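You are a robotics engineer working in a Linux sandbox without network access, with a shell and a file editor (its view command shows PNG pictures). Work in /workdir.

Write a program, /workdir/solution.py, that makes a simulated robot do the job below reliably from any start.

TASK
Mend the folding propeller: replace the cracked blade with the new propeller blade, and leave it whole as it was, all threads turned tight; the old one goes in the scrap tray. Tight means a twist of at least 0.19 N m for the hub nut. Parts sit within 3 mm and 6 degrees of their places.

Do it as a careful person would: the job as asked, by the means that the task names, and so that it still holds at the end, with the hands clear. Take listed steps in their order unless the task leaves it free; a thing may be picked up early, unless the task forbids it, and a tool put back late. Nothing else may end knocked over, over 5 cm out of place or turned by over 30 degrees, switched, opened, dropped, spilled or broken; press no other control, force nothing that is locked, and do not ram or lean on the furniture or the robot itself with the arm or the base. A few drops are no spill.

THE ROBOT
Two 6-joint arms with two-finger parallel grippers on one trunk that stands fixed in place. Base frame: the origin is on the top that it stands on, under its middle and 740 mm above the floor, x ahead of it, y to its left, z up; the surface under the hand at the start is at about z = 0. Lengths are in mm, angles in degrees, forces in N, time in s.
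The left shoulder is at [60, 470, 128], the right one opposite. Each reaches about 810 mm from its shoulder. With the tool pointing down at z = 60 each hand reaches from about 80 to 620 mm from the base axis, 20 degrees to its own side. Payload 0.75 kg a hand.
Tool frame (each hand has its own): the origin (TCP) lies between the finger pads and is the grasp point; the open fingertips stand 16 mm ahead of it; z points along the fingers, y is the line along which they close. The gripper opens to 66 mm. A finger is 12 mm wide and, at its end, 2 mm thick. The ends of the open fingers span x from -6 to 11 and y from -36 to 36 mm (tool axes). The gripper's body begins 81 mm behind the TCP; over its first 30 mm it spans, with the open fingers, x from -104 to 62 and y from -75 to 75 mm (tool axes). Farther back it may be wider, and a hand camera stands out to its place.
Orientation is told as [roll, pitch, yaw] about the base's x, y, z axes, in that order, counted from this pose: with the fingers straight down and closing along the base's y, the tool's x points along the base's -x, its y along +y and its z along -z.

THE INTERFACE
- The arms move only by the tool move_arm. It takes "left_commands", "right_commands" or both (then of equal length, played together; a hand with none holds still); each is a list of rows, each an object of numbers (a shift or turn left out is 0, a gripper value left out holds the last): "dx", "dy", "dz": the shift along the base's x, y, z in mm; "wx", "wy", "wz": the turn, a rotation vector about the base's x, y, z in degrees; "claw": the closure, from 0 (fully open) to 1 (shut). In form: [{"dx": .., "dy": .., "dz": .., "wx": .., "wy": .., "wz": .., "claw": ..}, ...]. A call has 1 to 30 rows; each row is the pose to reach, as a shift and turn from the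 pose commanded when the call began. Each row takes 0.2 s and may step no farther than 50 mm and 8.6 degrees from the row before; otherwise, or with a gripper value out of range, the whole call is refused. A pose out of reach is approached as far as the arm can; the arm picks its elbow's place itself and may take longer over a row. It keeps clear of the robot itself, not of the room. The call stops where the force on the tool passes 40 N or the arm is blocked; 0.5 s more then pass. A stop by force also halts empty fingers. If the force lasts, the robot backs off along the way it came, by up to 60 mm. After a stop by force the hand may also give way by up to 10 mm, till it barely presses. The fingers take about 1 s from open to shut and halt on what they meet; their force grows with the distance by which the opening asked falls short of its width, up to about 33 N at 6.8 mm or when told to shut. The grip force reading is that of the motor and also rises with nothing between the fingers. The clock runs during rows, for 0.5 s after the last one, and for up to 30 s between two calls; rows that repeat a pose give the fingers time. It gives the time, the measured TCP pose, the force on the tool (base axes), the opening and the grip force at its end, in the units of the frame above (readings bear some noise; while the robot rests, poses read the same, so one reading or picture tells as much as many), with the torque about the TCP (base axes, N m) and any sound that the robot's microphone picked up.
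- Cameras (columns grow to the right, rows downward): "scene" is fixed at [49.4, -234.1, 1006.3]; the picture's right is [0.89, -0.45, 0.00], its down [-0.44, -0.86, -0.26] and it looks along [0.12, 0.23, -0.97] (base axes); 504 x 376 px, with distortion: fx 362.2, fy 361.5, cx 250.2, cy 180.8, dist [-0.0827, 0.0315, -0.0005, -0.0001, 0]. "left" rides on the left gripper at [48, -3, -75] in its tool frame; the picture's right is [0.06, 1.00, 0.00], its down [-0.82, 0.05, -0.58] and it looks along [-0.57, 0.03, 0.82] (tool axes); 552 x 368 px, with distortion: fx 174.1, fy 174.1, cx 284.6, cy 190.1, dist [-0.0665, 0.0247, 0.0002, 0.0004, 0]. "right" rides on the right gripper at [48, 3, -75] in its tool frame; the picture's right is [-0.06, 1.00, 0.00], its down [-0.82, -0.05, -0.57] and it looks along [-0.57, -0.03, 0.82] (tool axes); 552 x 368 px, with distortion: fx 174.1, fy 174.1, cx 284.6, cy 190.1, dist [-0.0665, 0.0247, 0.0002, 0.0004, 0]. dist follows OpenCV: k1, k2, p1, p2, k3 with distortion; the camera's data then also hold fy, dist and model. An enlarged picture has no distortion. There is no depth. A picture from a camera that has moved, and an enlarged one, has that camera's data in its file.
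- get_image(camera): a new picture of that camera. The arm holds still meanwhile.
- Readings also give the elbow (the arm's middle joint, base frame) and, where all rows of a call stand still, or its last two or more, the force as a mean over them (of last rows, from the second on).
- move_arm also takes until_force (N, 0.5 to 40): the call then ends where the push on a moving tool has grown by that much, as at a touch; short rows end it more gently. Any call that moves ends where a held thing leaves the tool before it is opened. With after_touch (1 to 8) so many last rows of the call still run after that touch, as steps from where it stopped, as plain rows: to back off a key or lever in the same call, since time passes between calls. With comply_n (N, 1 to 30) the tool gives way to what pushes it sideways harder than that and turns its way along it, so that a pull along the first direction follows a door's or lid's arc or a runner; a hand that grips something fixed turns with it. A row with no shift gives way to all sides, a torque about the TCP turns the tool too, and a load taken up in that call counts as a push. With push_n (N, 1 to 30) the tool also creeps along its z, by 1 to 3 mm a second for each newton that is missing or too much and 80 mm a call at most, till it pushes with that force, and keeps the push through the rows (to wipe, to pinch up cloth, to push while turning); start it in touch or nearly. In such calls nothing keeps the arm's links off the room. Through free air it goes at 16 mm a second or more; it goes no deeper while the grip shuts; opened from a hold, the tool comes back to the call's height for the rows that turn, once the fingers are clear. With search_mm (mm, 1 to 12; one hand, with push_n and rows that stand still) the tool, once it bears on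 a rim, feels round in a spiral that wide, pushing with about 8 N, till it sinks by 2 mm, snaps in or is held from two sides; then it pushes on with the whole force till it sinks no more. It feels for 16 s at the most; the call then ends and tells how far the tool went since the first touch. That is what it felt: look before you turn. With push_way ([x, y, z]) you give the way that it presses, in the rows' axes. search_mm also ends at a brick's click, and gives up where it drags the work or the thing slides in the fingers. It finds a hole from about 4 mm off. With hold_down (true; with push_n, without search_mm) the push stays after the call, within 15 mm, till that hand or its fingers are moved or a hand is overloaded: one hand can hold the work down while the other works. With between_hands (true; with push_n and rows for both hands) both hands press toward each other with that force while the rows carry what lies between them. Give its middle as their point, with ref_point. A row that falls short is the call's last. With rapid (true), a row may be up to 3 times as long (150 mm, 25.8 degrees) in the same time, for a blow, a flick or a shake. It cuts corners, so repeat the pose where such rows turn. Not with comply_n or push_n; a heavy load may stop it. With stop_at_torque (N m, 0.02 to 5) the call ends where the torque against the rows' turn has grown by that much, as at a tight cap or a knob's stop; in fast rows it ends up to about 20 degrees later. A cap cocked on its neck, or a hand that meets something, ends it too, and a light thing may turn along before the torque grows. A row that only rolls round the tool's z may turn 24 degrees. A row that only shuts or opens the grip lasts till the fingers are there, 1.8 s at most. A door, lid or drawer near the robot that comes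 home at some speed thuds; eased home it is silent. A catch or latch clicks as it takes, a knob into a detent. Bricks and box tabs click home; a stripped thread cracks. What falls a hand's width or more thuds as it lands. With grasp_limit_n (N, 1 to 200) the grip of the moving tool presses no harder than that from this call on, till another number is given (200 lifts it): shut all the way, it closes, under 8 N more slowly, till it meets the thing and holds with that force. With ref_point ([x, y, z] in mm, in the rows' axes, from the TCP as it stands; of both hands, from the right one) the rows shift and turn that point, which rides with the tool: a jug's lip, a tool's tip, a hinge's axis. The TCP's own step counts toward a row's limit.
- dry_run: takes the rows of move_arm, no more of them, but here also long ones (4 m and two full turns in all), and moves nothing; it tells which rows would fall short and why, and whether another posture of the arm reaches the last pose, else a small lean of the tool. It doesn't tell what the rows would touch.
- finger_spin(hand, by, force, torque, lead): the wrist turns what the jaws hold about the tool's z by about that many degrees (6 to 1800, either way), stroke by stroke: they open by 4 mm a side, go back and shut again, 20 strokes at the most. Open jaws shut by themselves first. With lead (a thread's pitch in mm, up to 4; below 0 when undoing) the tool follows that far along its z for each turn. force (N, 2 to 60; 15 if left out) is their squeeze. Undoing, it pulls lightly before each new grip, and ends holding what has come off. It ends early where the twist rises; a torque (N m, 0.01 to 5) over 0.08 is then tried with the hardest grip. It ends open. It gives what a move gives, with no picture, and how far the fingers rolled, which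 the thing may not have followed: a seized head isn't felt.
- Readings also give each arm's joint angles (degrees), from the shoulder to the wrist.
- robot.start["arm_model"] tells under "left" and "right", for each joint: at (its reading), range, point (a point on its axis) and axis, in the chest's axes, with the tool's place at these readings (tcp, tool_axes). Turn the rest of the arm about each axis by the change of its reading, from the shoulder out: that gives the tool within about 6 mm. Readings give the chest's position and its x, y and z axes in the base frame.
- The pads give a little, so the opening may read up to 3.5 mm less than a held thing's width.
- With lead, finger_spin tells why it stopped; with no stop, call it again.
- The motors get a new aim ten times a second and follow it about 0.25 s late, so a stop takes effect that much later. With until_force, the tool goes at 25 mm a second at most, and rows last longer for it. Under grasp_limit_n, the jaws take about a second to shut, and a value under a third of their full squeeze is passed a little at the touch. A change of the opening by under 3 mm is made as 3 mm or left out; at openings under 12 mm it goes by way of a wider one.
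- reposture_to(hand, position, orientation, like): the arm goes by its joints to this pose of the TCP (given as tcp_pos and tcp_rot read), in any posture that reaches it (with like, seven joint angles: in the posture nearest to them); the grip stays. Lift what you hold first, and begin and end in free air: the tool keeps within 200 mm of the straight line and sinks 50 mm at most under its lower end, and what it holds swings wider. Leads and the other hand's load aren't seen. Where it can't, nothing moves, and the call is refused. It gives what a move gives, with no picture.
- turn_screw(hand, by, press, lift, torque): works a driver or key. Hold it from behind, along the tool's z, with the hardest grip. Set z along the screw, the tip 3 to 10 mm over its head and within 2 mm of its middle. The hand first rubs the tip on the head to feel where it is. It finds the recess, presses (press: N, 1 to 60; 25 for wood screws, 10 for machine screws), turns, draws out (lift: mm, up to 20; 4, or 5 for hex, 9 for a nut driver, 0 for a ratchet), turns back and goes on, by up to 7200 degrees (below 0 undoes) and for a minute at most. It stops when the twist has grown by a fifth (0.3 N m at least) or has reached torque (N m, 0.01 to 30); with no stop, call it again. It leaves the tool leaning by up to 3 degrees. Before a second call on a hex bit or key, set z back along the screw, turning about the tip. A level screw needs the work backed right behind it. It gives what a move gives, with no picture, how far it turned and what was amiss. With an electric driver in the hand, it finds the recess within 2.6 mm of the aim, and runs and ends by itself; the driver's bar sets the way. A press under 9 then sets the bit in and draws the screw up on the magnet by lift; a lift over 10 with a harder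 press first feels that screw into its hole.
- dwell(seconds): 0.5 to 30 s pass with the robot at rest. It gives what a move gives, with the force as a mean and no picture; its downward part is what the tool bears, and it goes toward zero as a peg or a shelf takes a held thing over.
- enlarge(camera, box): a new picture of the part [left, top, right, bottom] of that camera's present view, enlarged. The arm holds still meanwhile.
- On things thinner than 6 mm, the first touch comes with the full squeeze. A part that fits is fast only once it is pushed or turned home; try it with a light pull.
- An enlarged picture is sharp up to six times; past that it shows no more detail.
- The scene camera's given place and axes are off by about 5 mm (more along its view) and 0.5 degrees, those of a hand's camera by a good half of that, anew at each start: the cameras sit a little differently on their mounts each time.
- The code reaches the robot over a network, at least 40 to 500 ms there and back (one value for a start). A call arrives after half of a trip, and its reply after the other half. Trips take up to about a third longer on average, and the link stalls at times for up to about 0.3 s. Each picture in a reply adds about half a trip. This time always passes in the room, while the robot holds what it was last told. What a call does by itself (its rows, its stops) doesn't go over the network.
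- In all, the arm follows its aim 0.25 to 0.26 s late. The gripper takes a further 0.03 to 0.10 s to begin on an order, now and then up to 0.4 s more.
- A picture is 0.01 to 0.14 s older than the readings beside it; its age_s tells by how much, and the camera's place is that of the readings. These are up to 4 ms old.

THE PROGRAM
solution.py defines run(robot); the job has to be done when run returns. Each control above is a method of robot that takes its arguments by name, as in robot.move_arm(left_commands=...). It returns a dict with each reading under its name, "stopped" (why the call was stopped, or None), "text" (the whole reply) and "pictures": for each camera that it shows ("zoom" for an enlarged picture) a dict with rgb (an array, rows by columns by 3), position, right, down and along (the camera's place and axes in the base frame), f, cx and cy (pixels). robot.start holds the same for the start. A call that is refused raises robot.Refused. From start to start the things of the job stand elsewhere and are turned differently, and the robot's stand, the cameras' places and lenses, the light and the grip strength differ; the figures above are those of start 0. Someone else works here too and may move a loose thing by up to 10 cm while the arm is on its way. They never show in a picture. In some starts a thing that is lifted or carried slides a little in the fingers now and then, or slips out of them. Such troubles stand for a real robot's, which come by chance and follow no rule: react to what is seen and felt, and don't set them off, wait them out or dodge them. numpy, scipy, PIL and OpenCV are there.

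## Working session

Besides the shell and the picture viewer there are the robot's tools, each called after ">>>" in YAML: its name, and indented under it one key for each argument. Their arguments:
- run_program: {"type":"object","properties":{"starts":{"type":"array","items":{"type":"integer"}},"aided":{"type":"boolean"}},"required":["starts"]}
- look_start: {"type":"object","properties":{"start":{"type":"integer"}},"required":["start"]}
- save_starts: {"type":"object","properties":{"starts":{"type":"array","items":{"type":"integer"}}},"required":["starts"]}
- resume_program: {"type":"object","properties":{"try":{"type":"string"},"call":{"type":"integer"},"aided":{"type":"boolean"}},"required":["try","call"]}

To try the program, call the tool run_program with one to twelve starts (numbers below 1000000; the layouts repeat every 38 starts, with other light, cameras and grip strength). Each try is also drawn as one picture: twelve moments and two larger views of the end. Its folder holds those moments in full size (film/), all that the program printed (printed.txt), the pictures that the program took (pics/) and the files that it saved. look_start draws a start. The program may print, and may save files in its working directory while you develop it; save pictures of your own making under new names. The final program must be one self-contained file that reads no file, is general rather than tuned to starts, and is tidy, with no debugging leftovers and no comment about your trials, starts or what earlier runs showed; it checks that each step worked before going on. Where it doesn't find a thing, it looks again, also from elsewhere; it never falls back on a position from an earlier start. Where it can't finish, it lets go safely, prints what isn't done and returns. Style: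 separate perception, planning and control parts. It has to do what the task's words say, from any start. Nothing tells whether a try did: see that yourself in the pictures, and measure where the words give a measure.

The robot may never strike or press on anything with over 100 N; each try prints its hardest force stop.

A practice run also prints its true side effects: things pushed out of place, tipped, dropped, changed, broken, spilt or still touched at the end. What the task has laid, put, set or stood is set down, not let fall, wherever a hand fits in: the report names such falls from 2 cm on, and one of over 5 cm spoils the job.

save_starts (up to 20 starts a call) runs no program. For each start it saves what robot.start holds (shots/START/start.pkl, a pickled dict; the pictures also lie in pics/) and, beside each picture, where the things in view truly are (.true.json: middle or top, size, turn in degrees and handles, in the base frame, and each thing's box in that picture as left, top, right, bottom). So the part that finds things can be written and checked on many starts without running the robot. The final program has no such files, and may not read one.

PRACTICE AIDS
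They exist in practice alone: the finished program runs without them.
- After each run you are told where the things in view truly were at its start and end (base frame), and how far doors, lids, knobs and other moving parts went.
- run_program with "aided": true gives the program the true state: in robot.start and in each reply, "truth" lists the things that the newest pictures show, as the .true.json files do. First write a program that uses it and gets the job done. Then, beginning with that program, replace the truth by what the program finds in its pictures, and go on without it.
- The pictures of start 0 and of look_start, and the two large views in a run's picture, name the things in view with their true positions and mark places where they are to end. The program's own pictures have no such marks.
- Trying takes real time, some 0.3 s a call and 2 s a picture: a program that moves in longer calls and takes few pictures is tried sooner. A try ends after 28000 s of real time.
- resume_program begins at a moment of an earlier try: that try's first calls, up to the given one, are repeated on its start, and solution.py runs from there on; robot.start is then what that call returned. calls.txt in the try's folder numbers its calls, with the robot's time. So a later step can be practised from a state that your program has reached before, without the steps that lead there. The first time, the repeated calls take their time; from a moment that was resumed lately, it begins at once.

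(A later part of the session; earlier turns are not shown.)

View /workdir/pics/mont0.png

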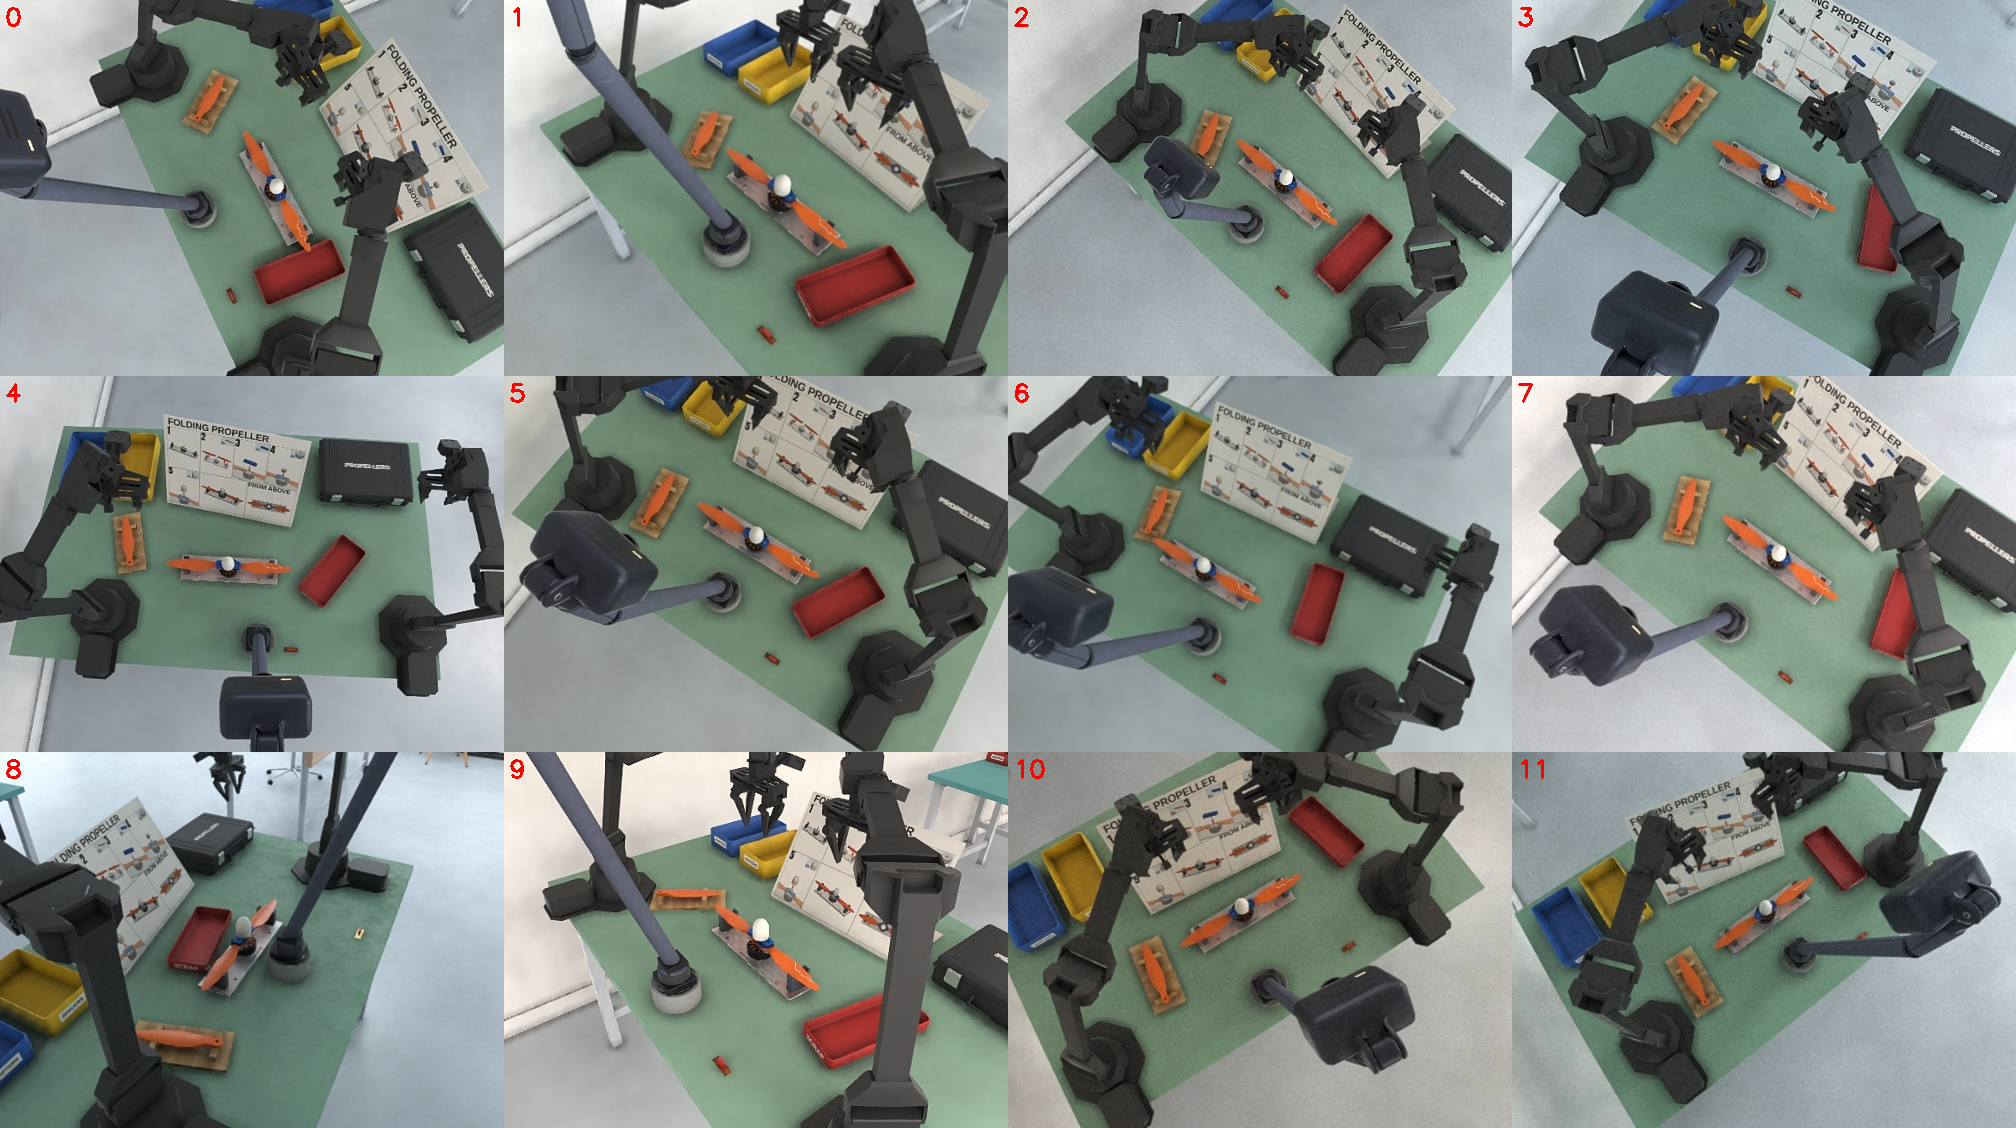

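View /workdir/pics/mont1.png

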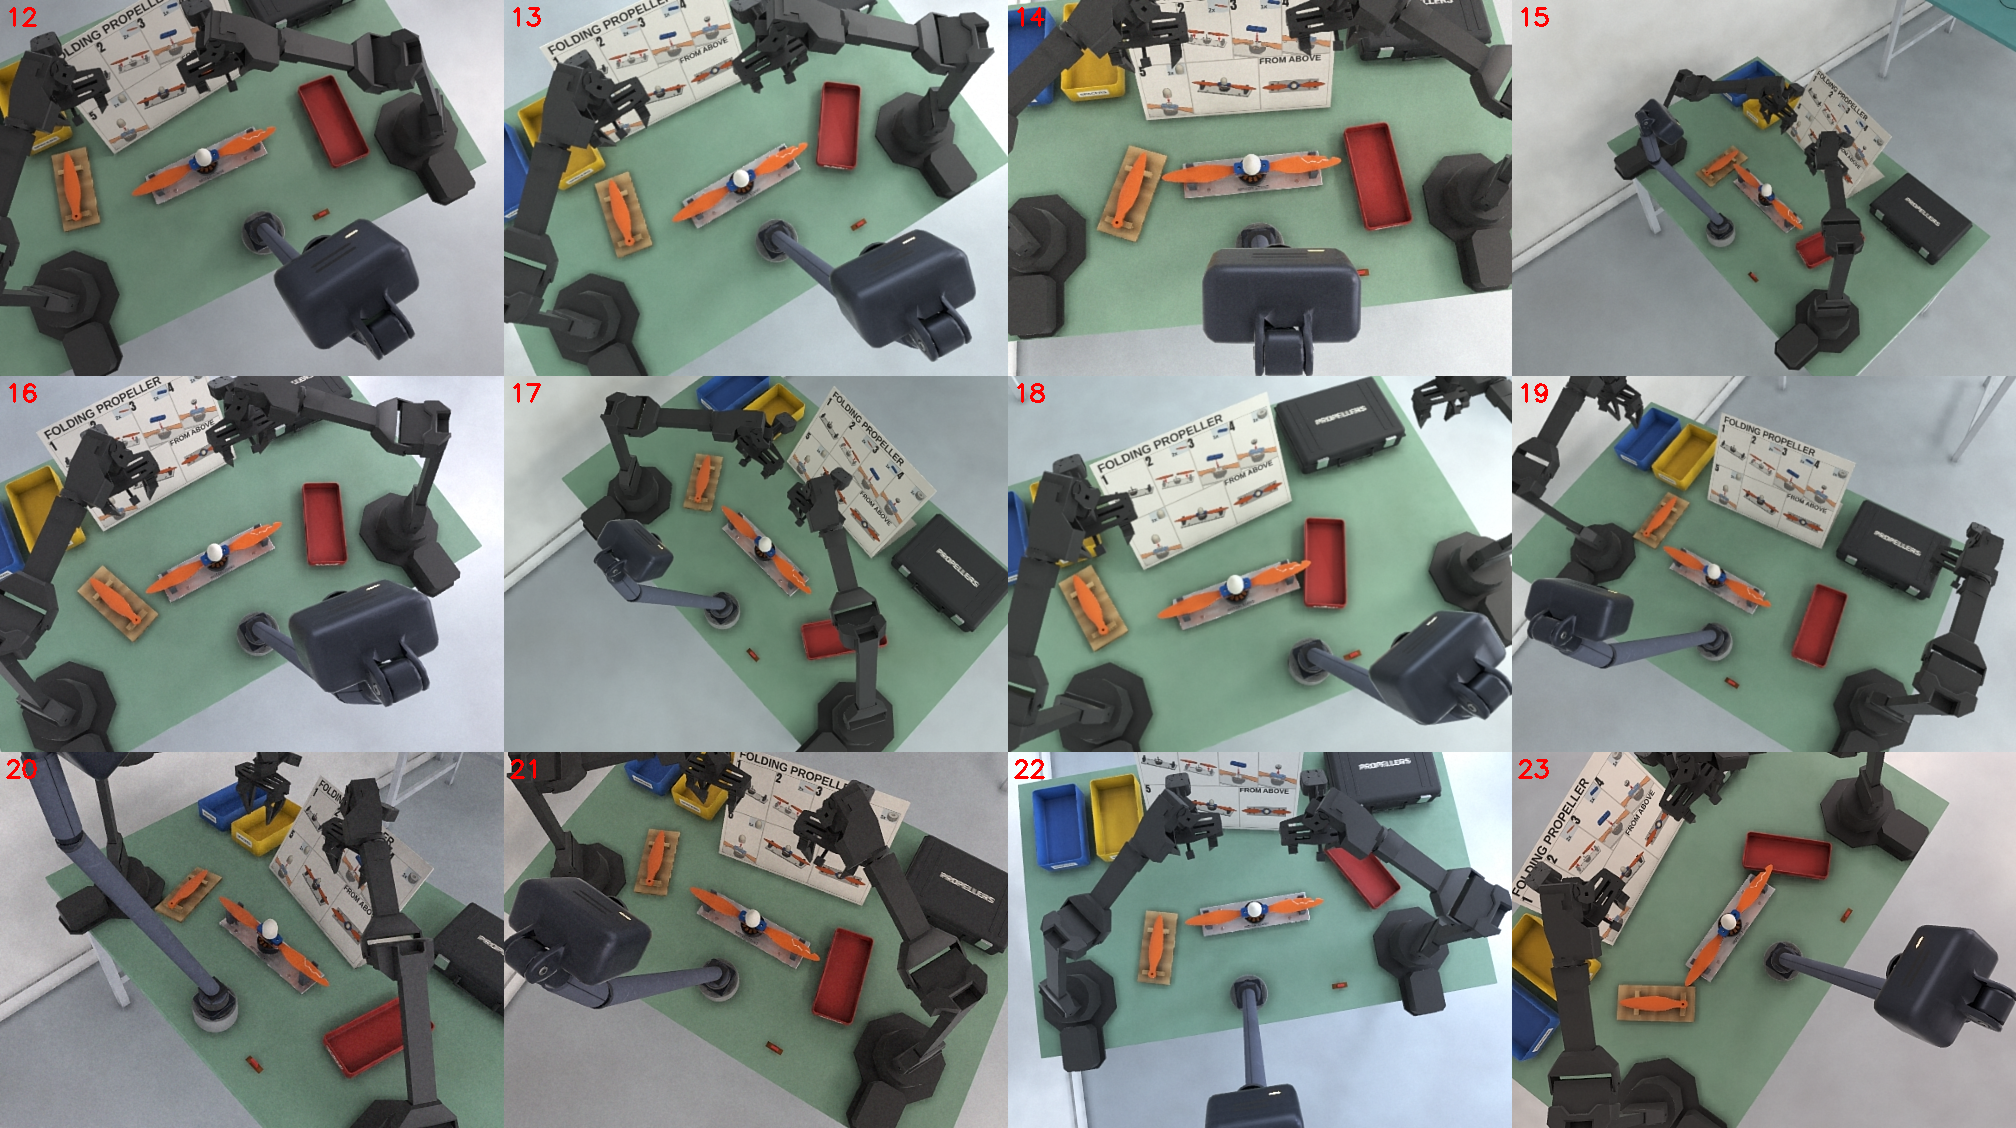

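View /workdir/pics/mont2.png

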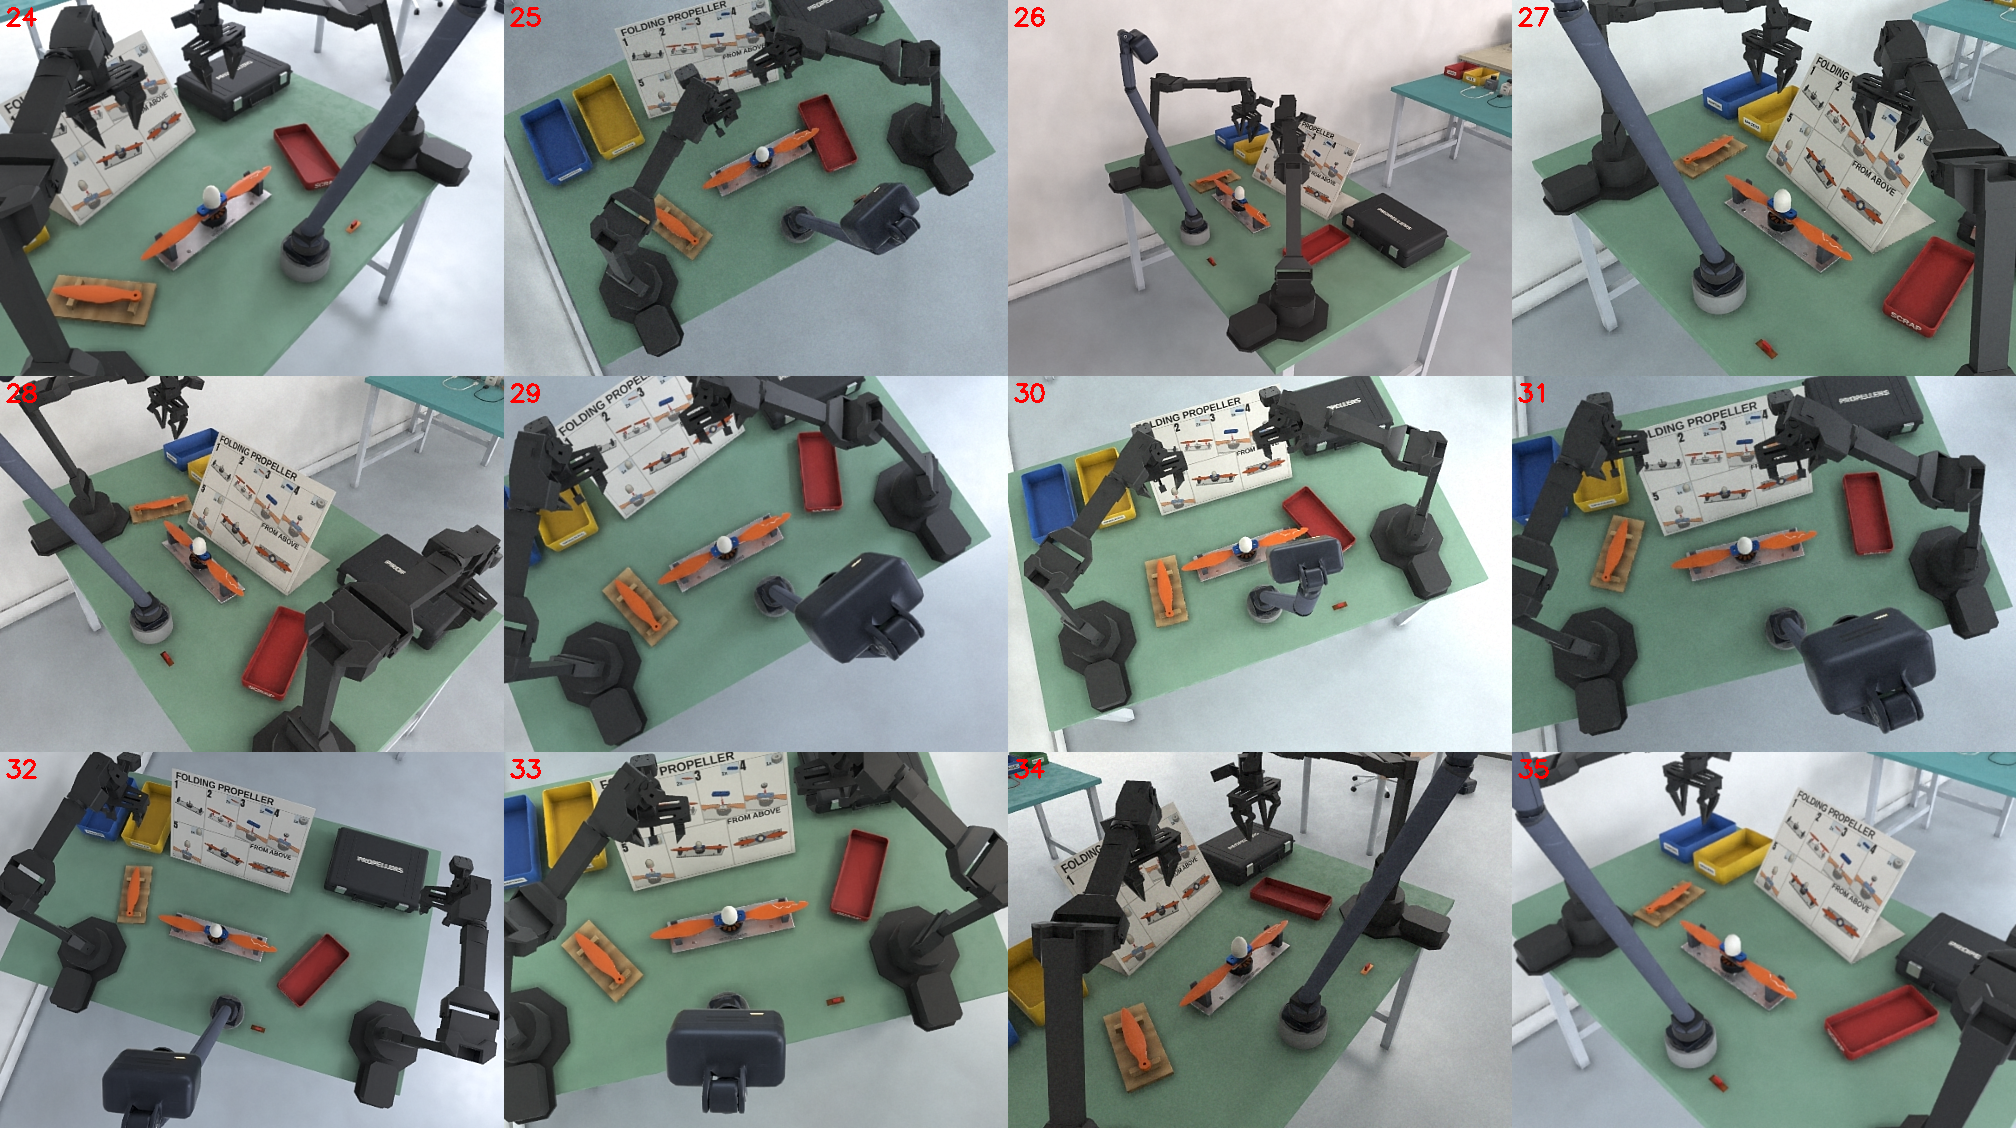

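```bash
cd /workdir; cat > solution.py <<'E'
import numpy as np
def run(robot):
    def show(r):
        print(r['text'])
        for k,v in r['pictures'].items(): print(k,{a:(b.shape if a=='rgb' else b) for a,b in v.items()})
    show(robot.enlarge(camera='scene',box=[150,30,320,160]))
    show(robot.enlarge(camera='scene',box=[160,50,245,110]))
    show(robot.enlarge(camera='scene',box=[230,60,315,120]))
    show(robot.enlarge(camera='scene',box=[160,90,245,150]))
    show(robot.enlarge(camera='scene',box=[186,160,270,222]))
    show(robot.enlarge(camera='scene',box=[90,135,174,200]))
    show(robot.enlarge(camera='scene',box=[160,140,300,245]))
E
```

```text
(no output)
```

>>> run_program:
  starts: [4]
  aided: true

```text
start 4: the program ran to its end; ended at 6 s after 7 calls; force stops 0; side effects: none; picture: runs/003_start4/film.png
truly, at the start (base frame, mm): propeller blade middle [288.0, 428.0, 28.0], turned 15.0 degrees; propeller blade middle [215.0, 203.0, 49.0], turned 90.0 degrees; clamp bar middle [215.0, 100.0, 57.0], turned -90.0 degrees; spinner middle [215.0, 100.0, 85.0], turned -90.0 degrees; cracked blade middle [215.0, -3.0, 49.0], turned -90.0 degrees; scrap tray top [227.0, -221.0, 4.0], turned -127.0 degrees; field case middle [570.0, -330.0, 38.0], turned -90.0 degrees; blade rest middle [286.0, 427.0, 12.0], turned -75.0 degrees; scrap tray middle [227.0, -221.0, 14.0], turned -127.0 degrees; leaflet middle [497.0, 100.0, 133.0], turned -99.0 degrees
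truly, at the end (base frame, mm): propeller blade middle [288.0, 428.0, 28.0], turned 15.0 degrees; propeller blade middle [215.0, 203.0, 49.0], turned 90.0 degrees; clamp bar middle [215.0, 100.0, 57.0], turned -90.0 degrees; spinner middle [215.0, 100.0, 85.0], turned -90.0 degrees; cracked blade middle [215.0, -3.0, 49.0], turned -90.0 degrees; scrap tray top [227.0, -221.0, 4.0], turned -127.0 degrees; field case middle [570.0, -330.0, 38.0], turned -90.0 degrees; blade rest middle [286.0, 427.0, 12.0], turned -75.0 degrees; scrap tray middle [227.0, -221.0, 14.0], turned -127.0 degrees; leaflet middle [497.0, 100.0, 133.0], turned -99.0 degrees
2.83 times; it has an f, cx and cy of its own
zoom {'position': array([ -85.1,   21.3, 1114.7]), 'right': array([ 0.0472, -0.9989,  0.    ]), 'down': array([-0.9554, -0.0452, -0.2917]), 'along': array([ 0.2914,  0.0138, -0.9565]), 'f': 1044.0, 'cx': 295.9, 'cy': 435.4, 'age_s': 0.043, 'rgb': (376, 504, 3)}
5.84 times; it has an f, cx and cy of its own
zoom {'position': array([ -85.1,   21.3, 1114.7]), 'right': array([ 0.0472, -0.9989,  0.    ]), 'down': array([-0.9554, -0.0452, -0.2917]), 'along': array([ 0.2914,  0.0138, -0.9565]), 'f': 2153.3, 'cx': 534.5, 'cy': 783.9, 'age_s': 0.032, 'rgb': (376, 504, 3)}
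5.87 times; it has an f, cx and cy of its own
zoom {'position': array([ -85.1,   21.3, 1114.7]), 'right': array([ 0.0472, -0.9989,  0.    ]), 'down': array([-0.9554, -0.0452, -0.2917]), 'along': array([ 0.2914,  0.0138, -0.9565]), 'f': 2164.2, 'cx': 119.4, 'cy': 726.2, 'age_s': 0.02, 'rgb': (376, 504, 3)}
5.88 times; it has an f, cx and cy of its own
zoom {'position': array([ -85.1,   21.3, 1114.7]), 'right': array([ 0.0472, -0.9989,  0.    ]), 'down': array([-0.9554, -0.0452, -0.2917]), 'along': array([ 0.2914,  0.0138, -0.9565]), 'f': 2166.5, 'cx': 534.7, 'cy': 548.4, 'age_s': 0.042, 'rgb': (376, 504, 3)}
5.98 times; it has an f, cx and cy of its own
zoom {'position': array([ -85.1,   21.3, 1114.7]), 'right': array([ 0.0472, -0.9989,  0.    ]), 'down': array([-0.9554, -0.0452, -0.2917]), 'along': array([ 0.2914,  0.0138, -0.9565]), 'f': 2204.7, 'cx': 385.3, 'cy': 126.7, 'age_s': 0.017, 'rgb': (376, 504, 3)}
5.69 times; it has an f, cx and cy of its own
zoom {'position': array([ -85.1,   21.3, 1114.7]), 'right': array([ 0.0472, -0.9989,  0.    ]), 'down': array([-0.9554, -0.0452, -0.2917]), 'along': array([ 0.2914,  0.0138, -0.9565]), 'f': 2098.9, 'cx': 932.6, 'cy': 264.9, 'age_s': 0.019, 'rgb': (376, 504, 3)}
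3.55 times; it has an f, cx and cy of its own
zoom {'position': array([ -85.1,   21.3, 1114.7]), 'right': array([ 0.0472, -0.9989,  0.    ]), 'down': array([-0.9554, -0.0452, -0.2917]), 'along': array([ 0.2914,  0.0138, -0.9565]), 'f': 1309.8, 'cx': 324.4, 'cy': 146.1, 'age_s': 0.037, 'rgb': (376, 504, 3)}
```

```bash
cd /workdir; ls -R runs/003_start4 | head -60; cat runs/003_start4/calls.txt; cat > mont.py <<'E'
import sys,cv2,numpy as np
def mont(files,out,cols=3,scale=1.0):
    ims=[cv2.imread(f) for f in files]
    h=max(i.shape[0] for i in ims); w=max(i.shape[1] for i in ims)
    o=[]
    for f,i in zip(files,ims):
        c=np.zeros((h,w,3),np.uint8); c[:i.shape[0],:i.shape[1]]=i
        cv2.putText(c,f.split('/')[-1][:-4],(3,14),0,0.5,(0,255,255),1)
        o.append(c)
    while len(o)%cols: o.append(np.zeros((h,w,3),np.uint8))
    m=np.vstack([np.hstack(o[i:i+cols]) for i in range(0,len(o),cols)])
    if scale!=1: m=cv2.resize(m,None,fx=scale,fy=scale,interpolation=cv2.INTER_AREA if scale<1 else cv2.INTER_CUBIC)
    cv2.imwrite(out,m)
if __name__=='__main__':
    mont(sys.argv[4:],sys.argv[1],int(sys.argv[2]),float(sys.argv[3]))
E
python3 mont.py pics/m.png 3 1.3 $(ls runs/003_start4/pics/*zoom*.png | tail -6)
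```

```text
runs/003_start4:
calls.txt
film
film.png
pics
printed.txt
solution.py

runs/003_start4/film:
00_0s.png
01_0s.png
02_0s.png
03_5s.png
04_5s.png
05_5s.png
06_5s.png
07_5s.png
08_5s.png
09_6s.png
10_6s.png
11_6s.png

runs/003_start4/pics:
000_left.json
000_left.png
000_right.json
000_right.png
000_scene.json
000_scene.png
001_zoom.json
001_zoom.png
002_zoom.json
002_zoom.png
003_zoom.json
003_zoom.png
004_zoom.json
004_zoom.png
005_zoom.json
005_zoom.png
006_zoom.json
006_zoom.png
007_zoom.json
007_zoom.png
1 0.3 s enlarge
2 1.3 s enlarge
3 2.0 s enlarge
4 2.8 s enlarge
5 3.7 s enlarge
6 4.4 s enlarge
7 5.1 s enlarge
```

View /workdir/pics/m.png

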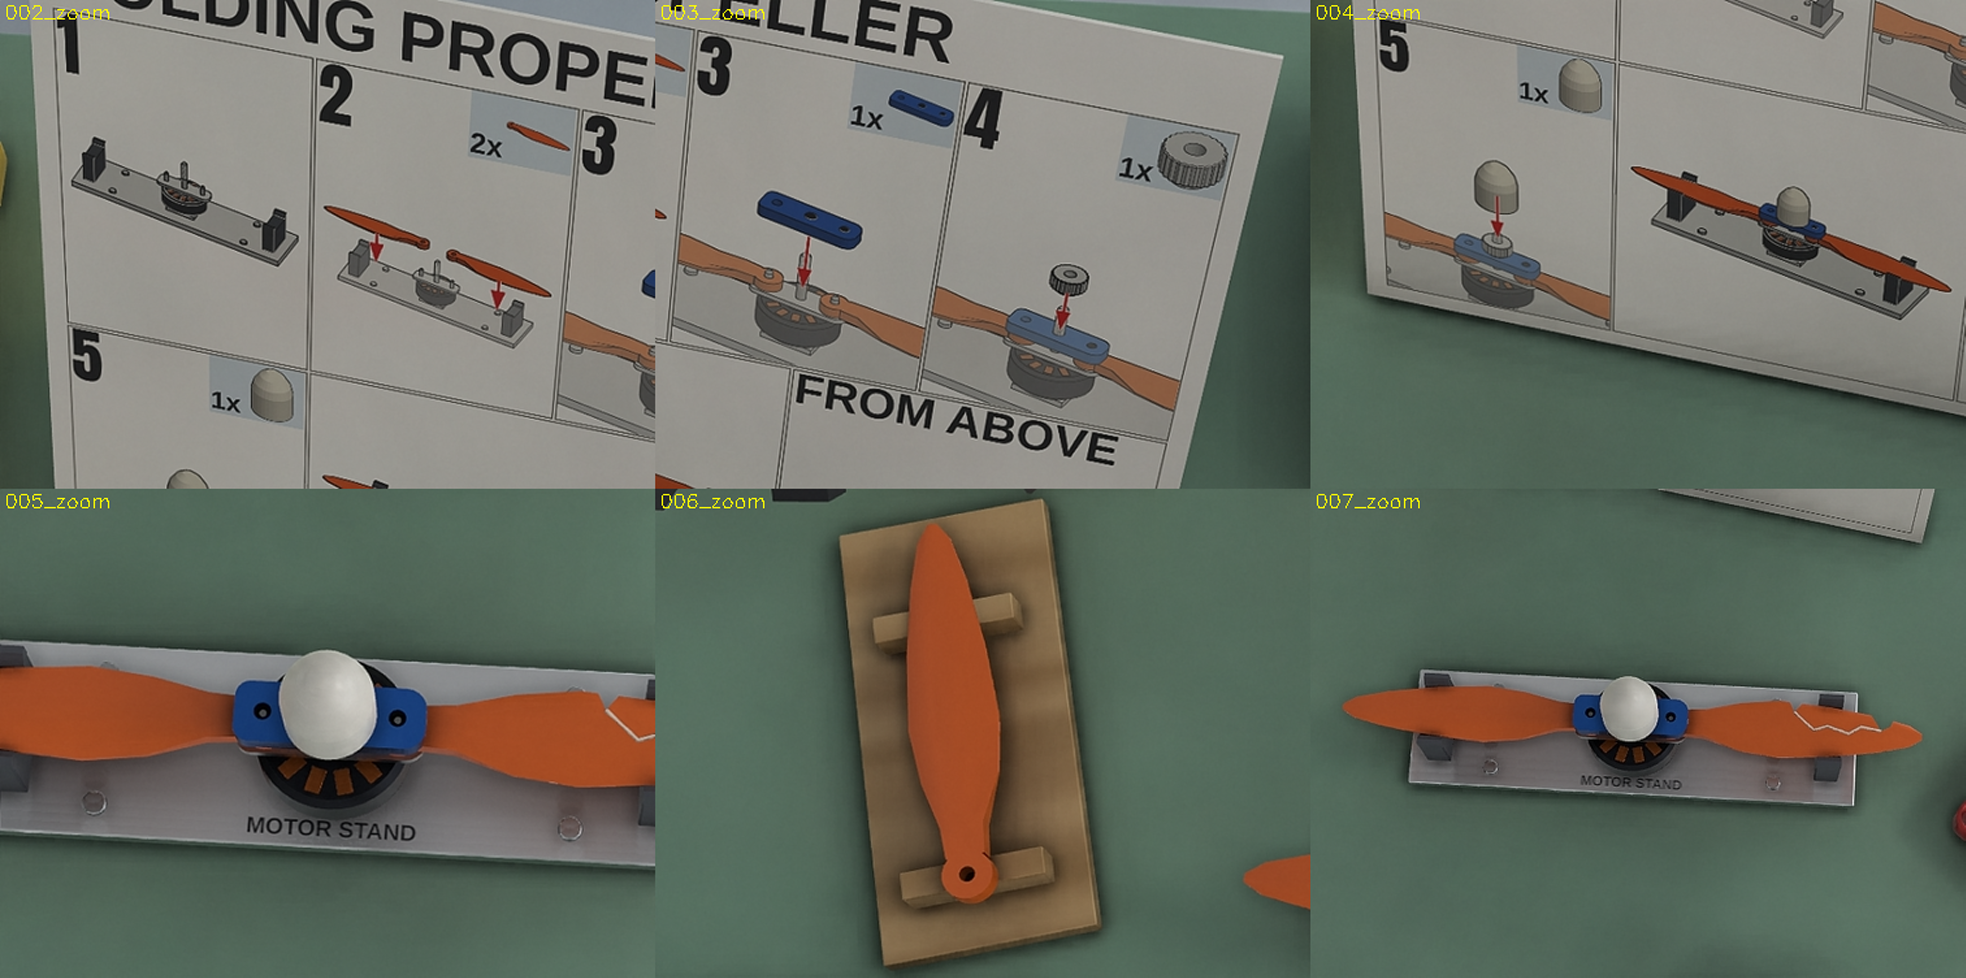

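```bash
mkdir -p /workdir/dev; cd /workdir; cat > dev/base.py <<'E'
import numpy as np, cv2, pickle, time
from scipy.spatial.transform import Rotation as Rot
np.set_printoptions(precision=2, suppress=True, linewidth=160)
R0=np.diag([-1.,1,-1])
def rpy2R(r): return Rot.from_euler('xyz',r,degrees=True).as_matrix()@R0
def R2rpy(R): return Rot.from_matrix(R@R0).as_euler('xyz',degrees=True)
def rv(R): return Rot.from_matrix(R).as_rotvec(degrees=True)
def vr(v): return Rot.from_rotvec(v,degrees=True).as_matrix()
class B:
    def __init__(s,robot):
        s.robot=robot; s.r=robot.start; s.log=[]; s.n=0
    def call(s,name,quiet=False,**kw):
        t=time.time()
        r=getattr(s.robot,name)(**kw); s.n+=1
        s.log.append((name,kw,r))
        if 'left_tcp_pos' in r: s.r=r
        return r
    def pose(s,h): return np.array(s.r[h+'_tcp_pos']),rpy2R(s.r[h+'_tcp_rot'])
    def st(s,h,tag=''):
        r=s.r
        print(f"#{s.n} t={r['time']} {tag} {h} p={r[h+'_tcp_pos']} rot={r[h+'_tcp_rot']} F={r[h+'_force']} T={r[h+'_torque']} w={r[h+'_gripper_width']} g={r[h+'_grasp_force']} stop={r['stopped']}")
    def rel(s,h,d=(0,0,0),w=(0,0,0),step=25,claw=None,hold=0,n=None,**kw):
        d=np.array(d,float); w=np.array(w,float)
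        n=n or int(max(1,np.ceil(np.linalg.norm(d)/step),np.ceil(np.linalg.norm(w)/8)))
        rows=[]
        for i in list(range(1,n+1))+[n]*hold:
            k=i/n
            row=dict(zip(('dx','dy','dz','wx','wy','wz'),map(float,list(d*k)+list(w*k))))
            if claw is not None: row['claw']=claw
            rows.append(row)
        return s.call('move_arm',**{h+'_commands':rows},**kw)
    def to(s,h,p,rpy,it=1,**kw):
        for i in range(it):
            p0,Rc=s.pose(h)
            r=s.rel(h,np.array(p)-p0,rv(rpy2R(rpy)@Rc.T),**kw)
            s.st(h,'to')
        return r
    def img(s,c): return s.call('get_image',camera=c)
    def zoom(s,c,box): return s.call('enlarge',camera=c,box=[int(b) for b in box])
    def truth(s,r=None,names=None):
        r=r or s.log[-1][2]
        for t in (r.get('truth') or []):
            if 'centre' in t and (names is None or t['name'] in names): print('   truth',t['name'],t['centre'],t['yaw'],t['tilt'])
    def save(s): pickle.dump(s.log,open('log.pkl','wb'))
def proj(pic,P):
    d=np.array(P,float)-pic['position']
    x=d@pic['right']/(d@pic['along']); y=d@pic['down']/(d@pic['along'])
    return np.array([pic['cx']+pic['f']*x,pic['cy']+pic['f']*y])
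E
cat > dev/e1.py <<'E'
def run(robot):
    b=B(robot)
    print(robot.start['truth'])
    try:
        r=b.to('left',[215,100,200],[0,0,-90])
        print(r['text'], r.keys(), r['pictures'].keys())
        b.to('left',[215,100,200],[0,0,-90],it=4)
        r=b.img('left'); print(r['text'], r.keys(), r['pictures'].keys())
        b.to('left',[215,100,140],[0,0,-90],it=3)
        b.img('left')
        b.zoom('left',[184,40,384,173])
        b.zoom('scene',[160,120,300,225])
        b.to('left',[215,100,140],[0,0,0],it=3)
        b.img('left')
        b.zoom('left',[184,40,384,173])
        b.zoom('scene',[160,120,300,225])
        # low side view
        b.to('left',[215,100,170],[0,0,0],it=1)
        b.to('left',[215,100,170],[0,0,-30],it=1)
        for k in range(8):
            b.rel('left',[0,0.5,0]); b.st('left','+.5y')
        for k in range(12):
            b.rel('left',[0,-0.5,0]); b.st('left','-.5y')
        for k in range(10):
            b.rel('left',[1,0,0]); b.st('left','+1x')
        for k in range(10):
            b.rel('left',[-1,0,0]); b.st('left','-1x')
        for k in range(10):
            b.rel('left',[0,0,1]); b.st('left','+1z')
        for k in range(10):
            b.rel('left',[0,0,-1]); b.st('left','-1z')
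    finally: b.save()
E
cat dev/base.py dev/e1.py > solution.py
```

```text
(no output)
```

>>> run_program:
  starts: [4]
  aided: true

```text
start 4: the program ran to its end; ended at 103 s after 80 calls; force stops 0; side effects: none; picture: runs/004_start4/film.png
truly, at the start (base frame, mm): propeller blade middle [288.0, 428.0, 28.0], turned 15.0 degrees; propeller blade middle [215.0, 203.0, 49.0], turned 90.0 degrees; clamp bar middle [215.0, 100.0, 57.0], turned -90.0 degrees; spinner middle [215.0, 100.0, 85.0], turned -90.0 degrees; cracked blade middle [215.0, -3.0, 49.0], turned -90.0 degrees; scrap tray top [227.0, -221.0, 4.0], turned -127.0 degrees; field case middle [570.0, -330.0, 38.0], turned -90.0 degrees; blade rest middle [286.0, 427.0, 12.0], turned -75.0 degrees; scrap tray middle [227.0, -221.0, 14.0], turned -127.0 degrees; leaflet middle [497.0, 100.0, 133.0], turned -99.0 degrees
truly, at the end (base frame, mm): propeller blade middle [288.0, 428.0, 28.0], turned 15.0 degrees; propeller blade middle [215.0, 203.0, 49.0], turned 90.0 degrees; clamp bar middle [215.0, 100.0, 57.0], turned -90.0 degrees; spinner middle [215.0, 100.0, 85.0], turned -90.0 degrees; cracked blade middle [215.0, -3.0, 49.0], turned -90.0 degrees; scrap tray top [227.0, -221.0, 4.0], turned -127.0 degrees; field case middle [570.0, -330.0, 38.0], turned -90.0 degrees; leaflet middle [497.0, 100.0, 133.0], turned -99.0 degrees; scrap tray middle [227.0, -221.0, 14.0], turned -127.0 degrees; copper link middle [-20.0, -100.0, 8.0], turned -90.0 degrees; blade rest middle [286.0, 427.0, 12.0], turned -75.0 degrees

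#62 t=80.0 +1z left p=[218.3, 96.9, 181.4] rot=[-2.0, -0.4, -30.3] F=[2.2, -3.0, -0.8] T=[-0.37, -0.04, -0.01] w=66.0 g=0.0 stop=None
#63 t=81.2 +1z left p=[217.3, 97.7, 181.4] rot=[-1.8, -0.1, -30.3] F=[0.0, 1.9, -4.6] T=[-0.36, -0.09, -0.03] w=66.0 g=0.0 stop=None
#64 t=82.5 +1z left p=[217.1, 98.0, 181.7] rot=[-1.8, -0.1, -30.3] F=[-2.2, 5.8, -6.4] T=[-0.4, -0.05, 0.0] w=66.0 g=0.0 stop=None
#65 t=83.6 +1z left p=[216.9, 98.3, 182.3] rot=[-1.7, 0.0, -30.3] F=[-1.9, 6.3, -7.2] T=[-0.36, -0.05, -0.03] w=66.0 g=0.0 stop=None
#66 t=84.8 +1z left p=[216.9, 98.1, 182.7] rot=[-1.7, 0.0, -30.3] F=[-2.2, 5.7, -6.9] T=[-0.38, -0.11, -0.02] w=66.0 g=0.1 stop=None
#67 t=86.1 +1z left p=[217.2, 97.7, 184.5] rot=[-1.8, -0.1, -30.3] F=[-3.8, 7.5, -6.9] T=[-0.4, -0.1, -0.04] w=66.0 g=0.1 stop=None
#68 t=87.3 +1z left p=[217.2, 98.2, 185.7] rot=[-1.7, 0.0, -30.3] F=[-2.6, 7.0, -7.2] T=[-0.36, -0.06, -0.03] w=66.0 g=0.0 stop=None
#69 t=88.6 +1z left p=[217.1, 98.3, 186.2] rot=[-1.6, 0.0, -30.3] F=[-3.0, 5.9, -6.5] T=[-0.36, -0.08, 0.03] w=66.0 g=0.3 stop=None
#70 t=89.8 +1z left p=[216.9, 98.5, 186.8] rot=[-1.6, 0.1, -30.3] F=[-2.5, 5.4, -7.7] T=[-0.36, -0.09, -0.02] w=66.0 g=0.1 stop=None
#71 t=91.1 -1z left p=[216.9, 98.3, 187.2] rot=[-1.6, 0.1, -30.3] F=[0.5, -0.3, -2.4] T=[0.02, 0.08, -0.05] w=66.0 g=0.2 stop=None
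#72 t=92.3 -1z left p=[216.9, 98.2, 187.6] rot=[-1.7, 0.0, -30.3] F=[1.5, -0.5, 0.2] T=[0.36, 0.18, -0.04] w=66.0 g=0.1 stop=None
#73 t=93.6 -1z left p=[217.0, 97.7, 187.7] rot=[-1.7, -0.1, -30.3] F=[0.8, -1.6, 1.5] T=[0.33, 0.27, -0.03] w=66.0 g=0.1 stop=None
#74 t=94.9 -1z left p=[217.4, 97.0, 187.6] rot=[-1.9, -0.3, -30.3] F=[3.6, -5.9, 4.3] T=[0.32, 0.2, -0.02] w=66.0 g=0.1 stop=None
#75 t=96.1 -1z left p=[217.3, 97.1, 186.6] rot=[-1.9, -0.3, -30.3] F=[3.7, -9.0, 4.6] T=[0.33, 0.24, -0.01] w=66.0 g=0.1 stop=None
#76 t=97.4 -1z left p=[217.3, 97.0, 186.1] rot=[-1.9, -0.4, -30.3] F=[3.7, -7.3, 5.4] T=[0.3, 0.19, -0.03] w=66.0 g=0.1 stop=None
#77 t=98.5 -1z left p=[217.6, 96.9, 185.2] rot=[-2.0, -0.4, -30.3] F=[3.7, -7.7, 5.6] T=[0.32, 0.17, 0.0] w=66.0 g=0.0 stop=None
#78 t=99.8 -1z left p=[217.5, 97.0, 184.9] rot=[-1.9, -0.4, -30.3] F=[3.2, -7.9, 5.0] T=[0.33, 0.18, 0.03] w=66.0 g=0.1 stop=None
#79 t=100.9 -1z left p=[217.5, 96.7, 184.3] rot=[-2.0, -0.5, -30.3] F=[2.9, -7.4, 6.0] T=[0.33, 0.21, 0.01] w=66.0 g=0.1 stop=None
#80 t=102.3 -1z left p=[217.4, 96.8, 182.8] rot=[-2.0, -0.5, -30.3] F=[3.9, -8.2, 5.0] T=[0.35, 0.18, -0.06] w=66.0 g=0.0 stop=None
```

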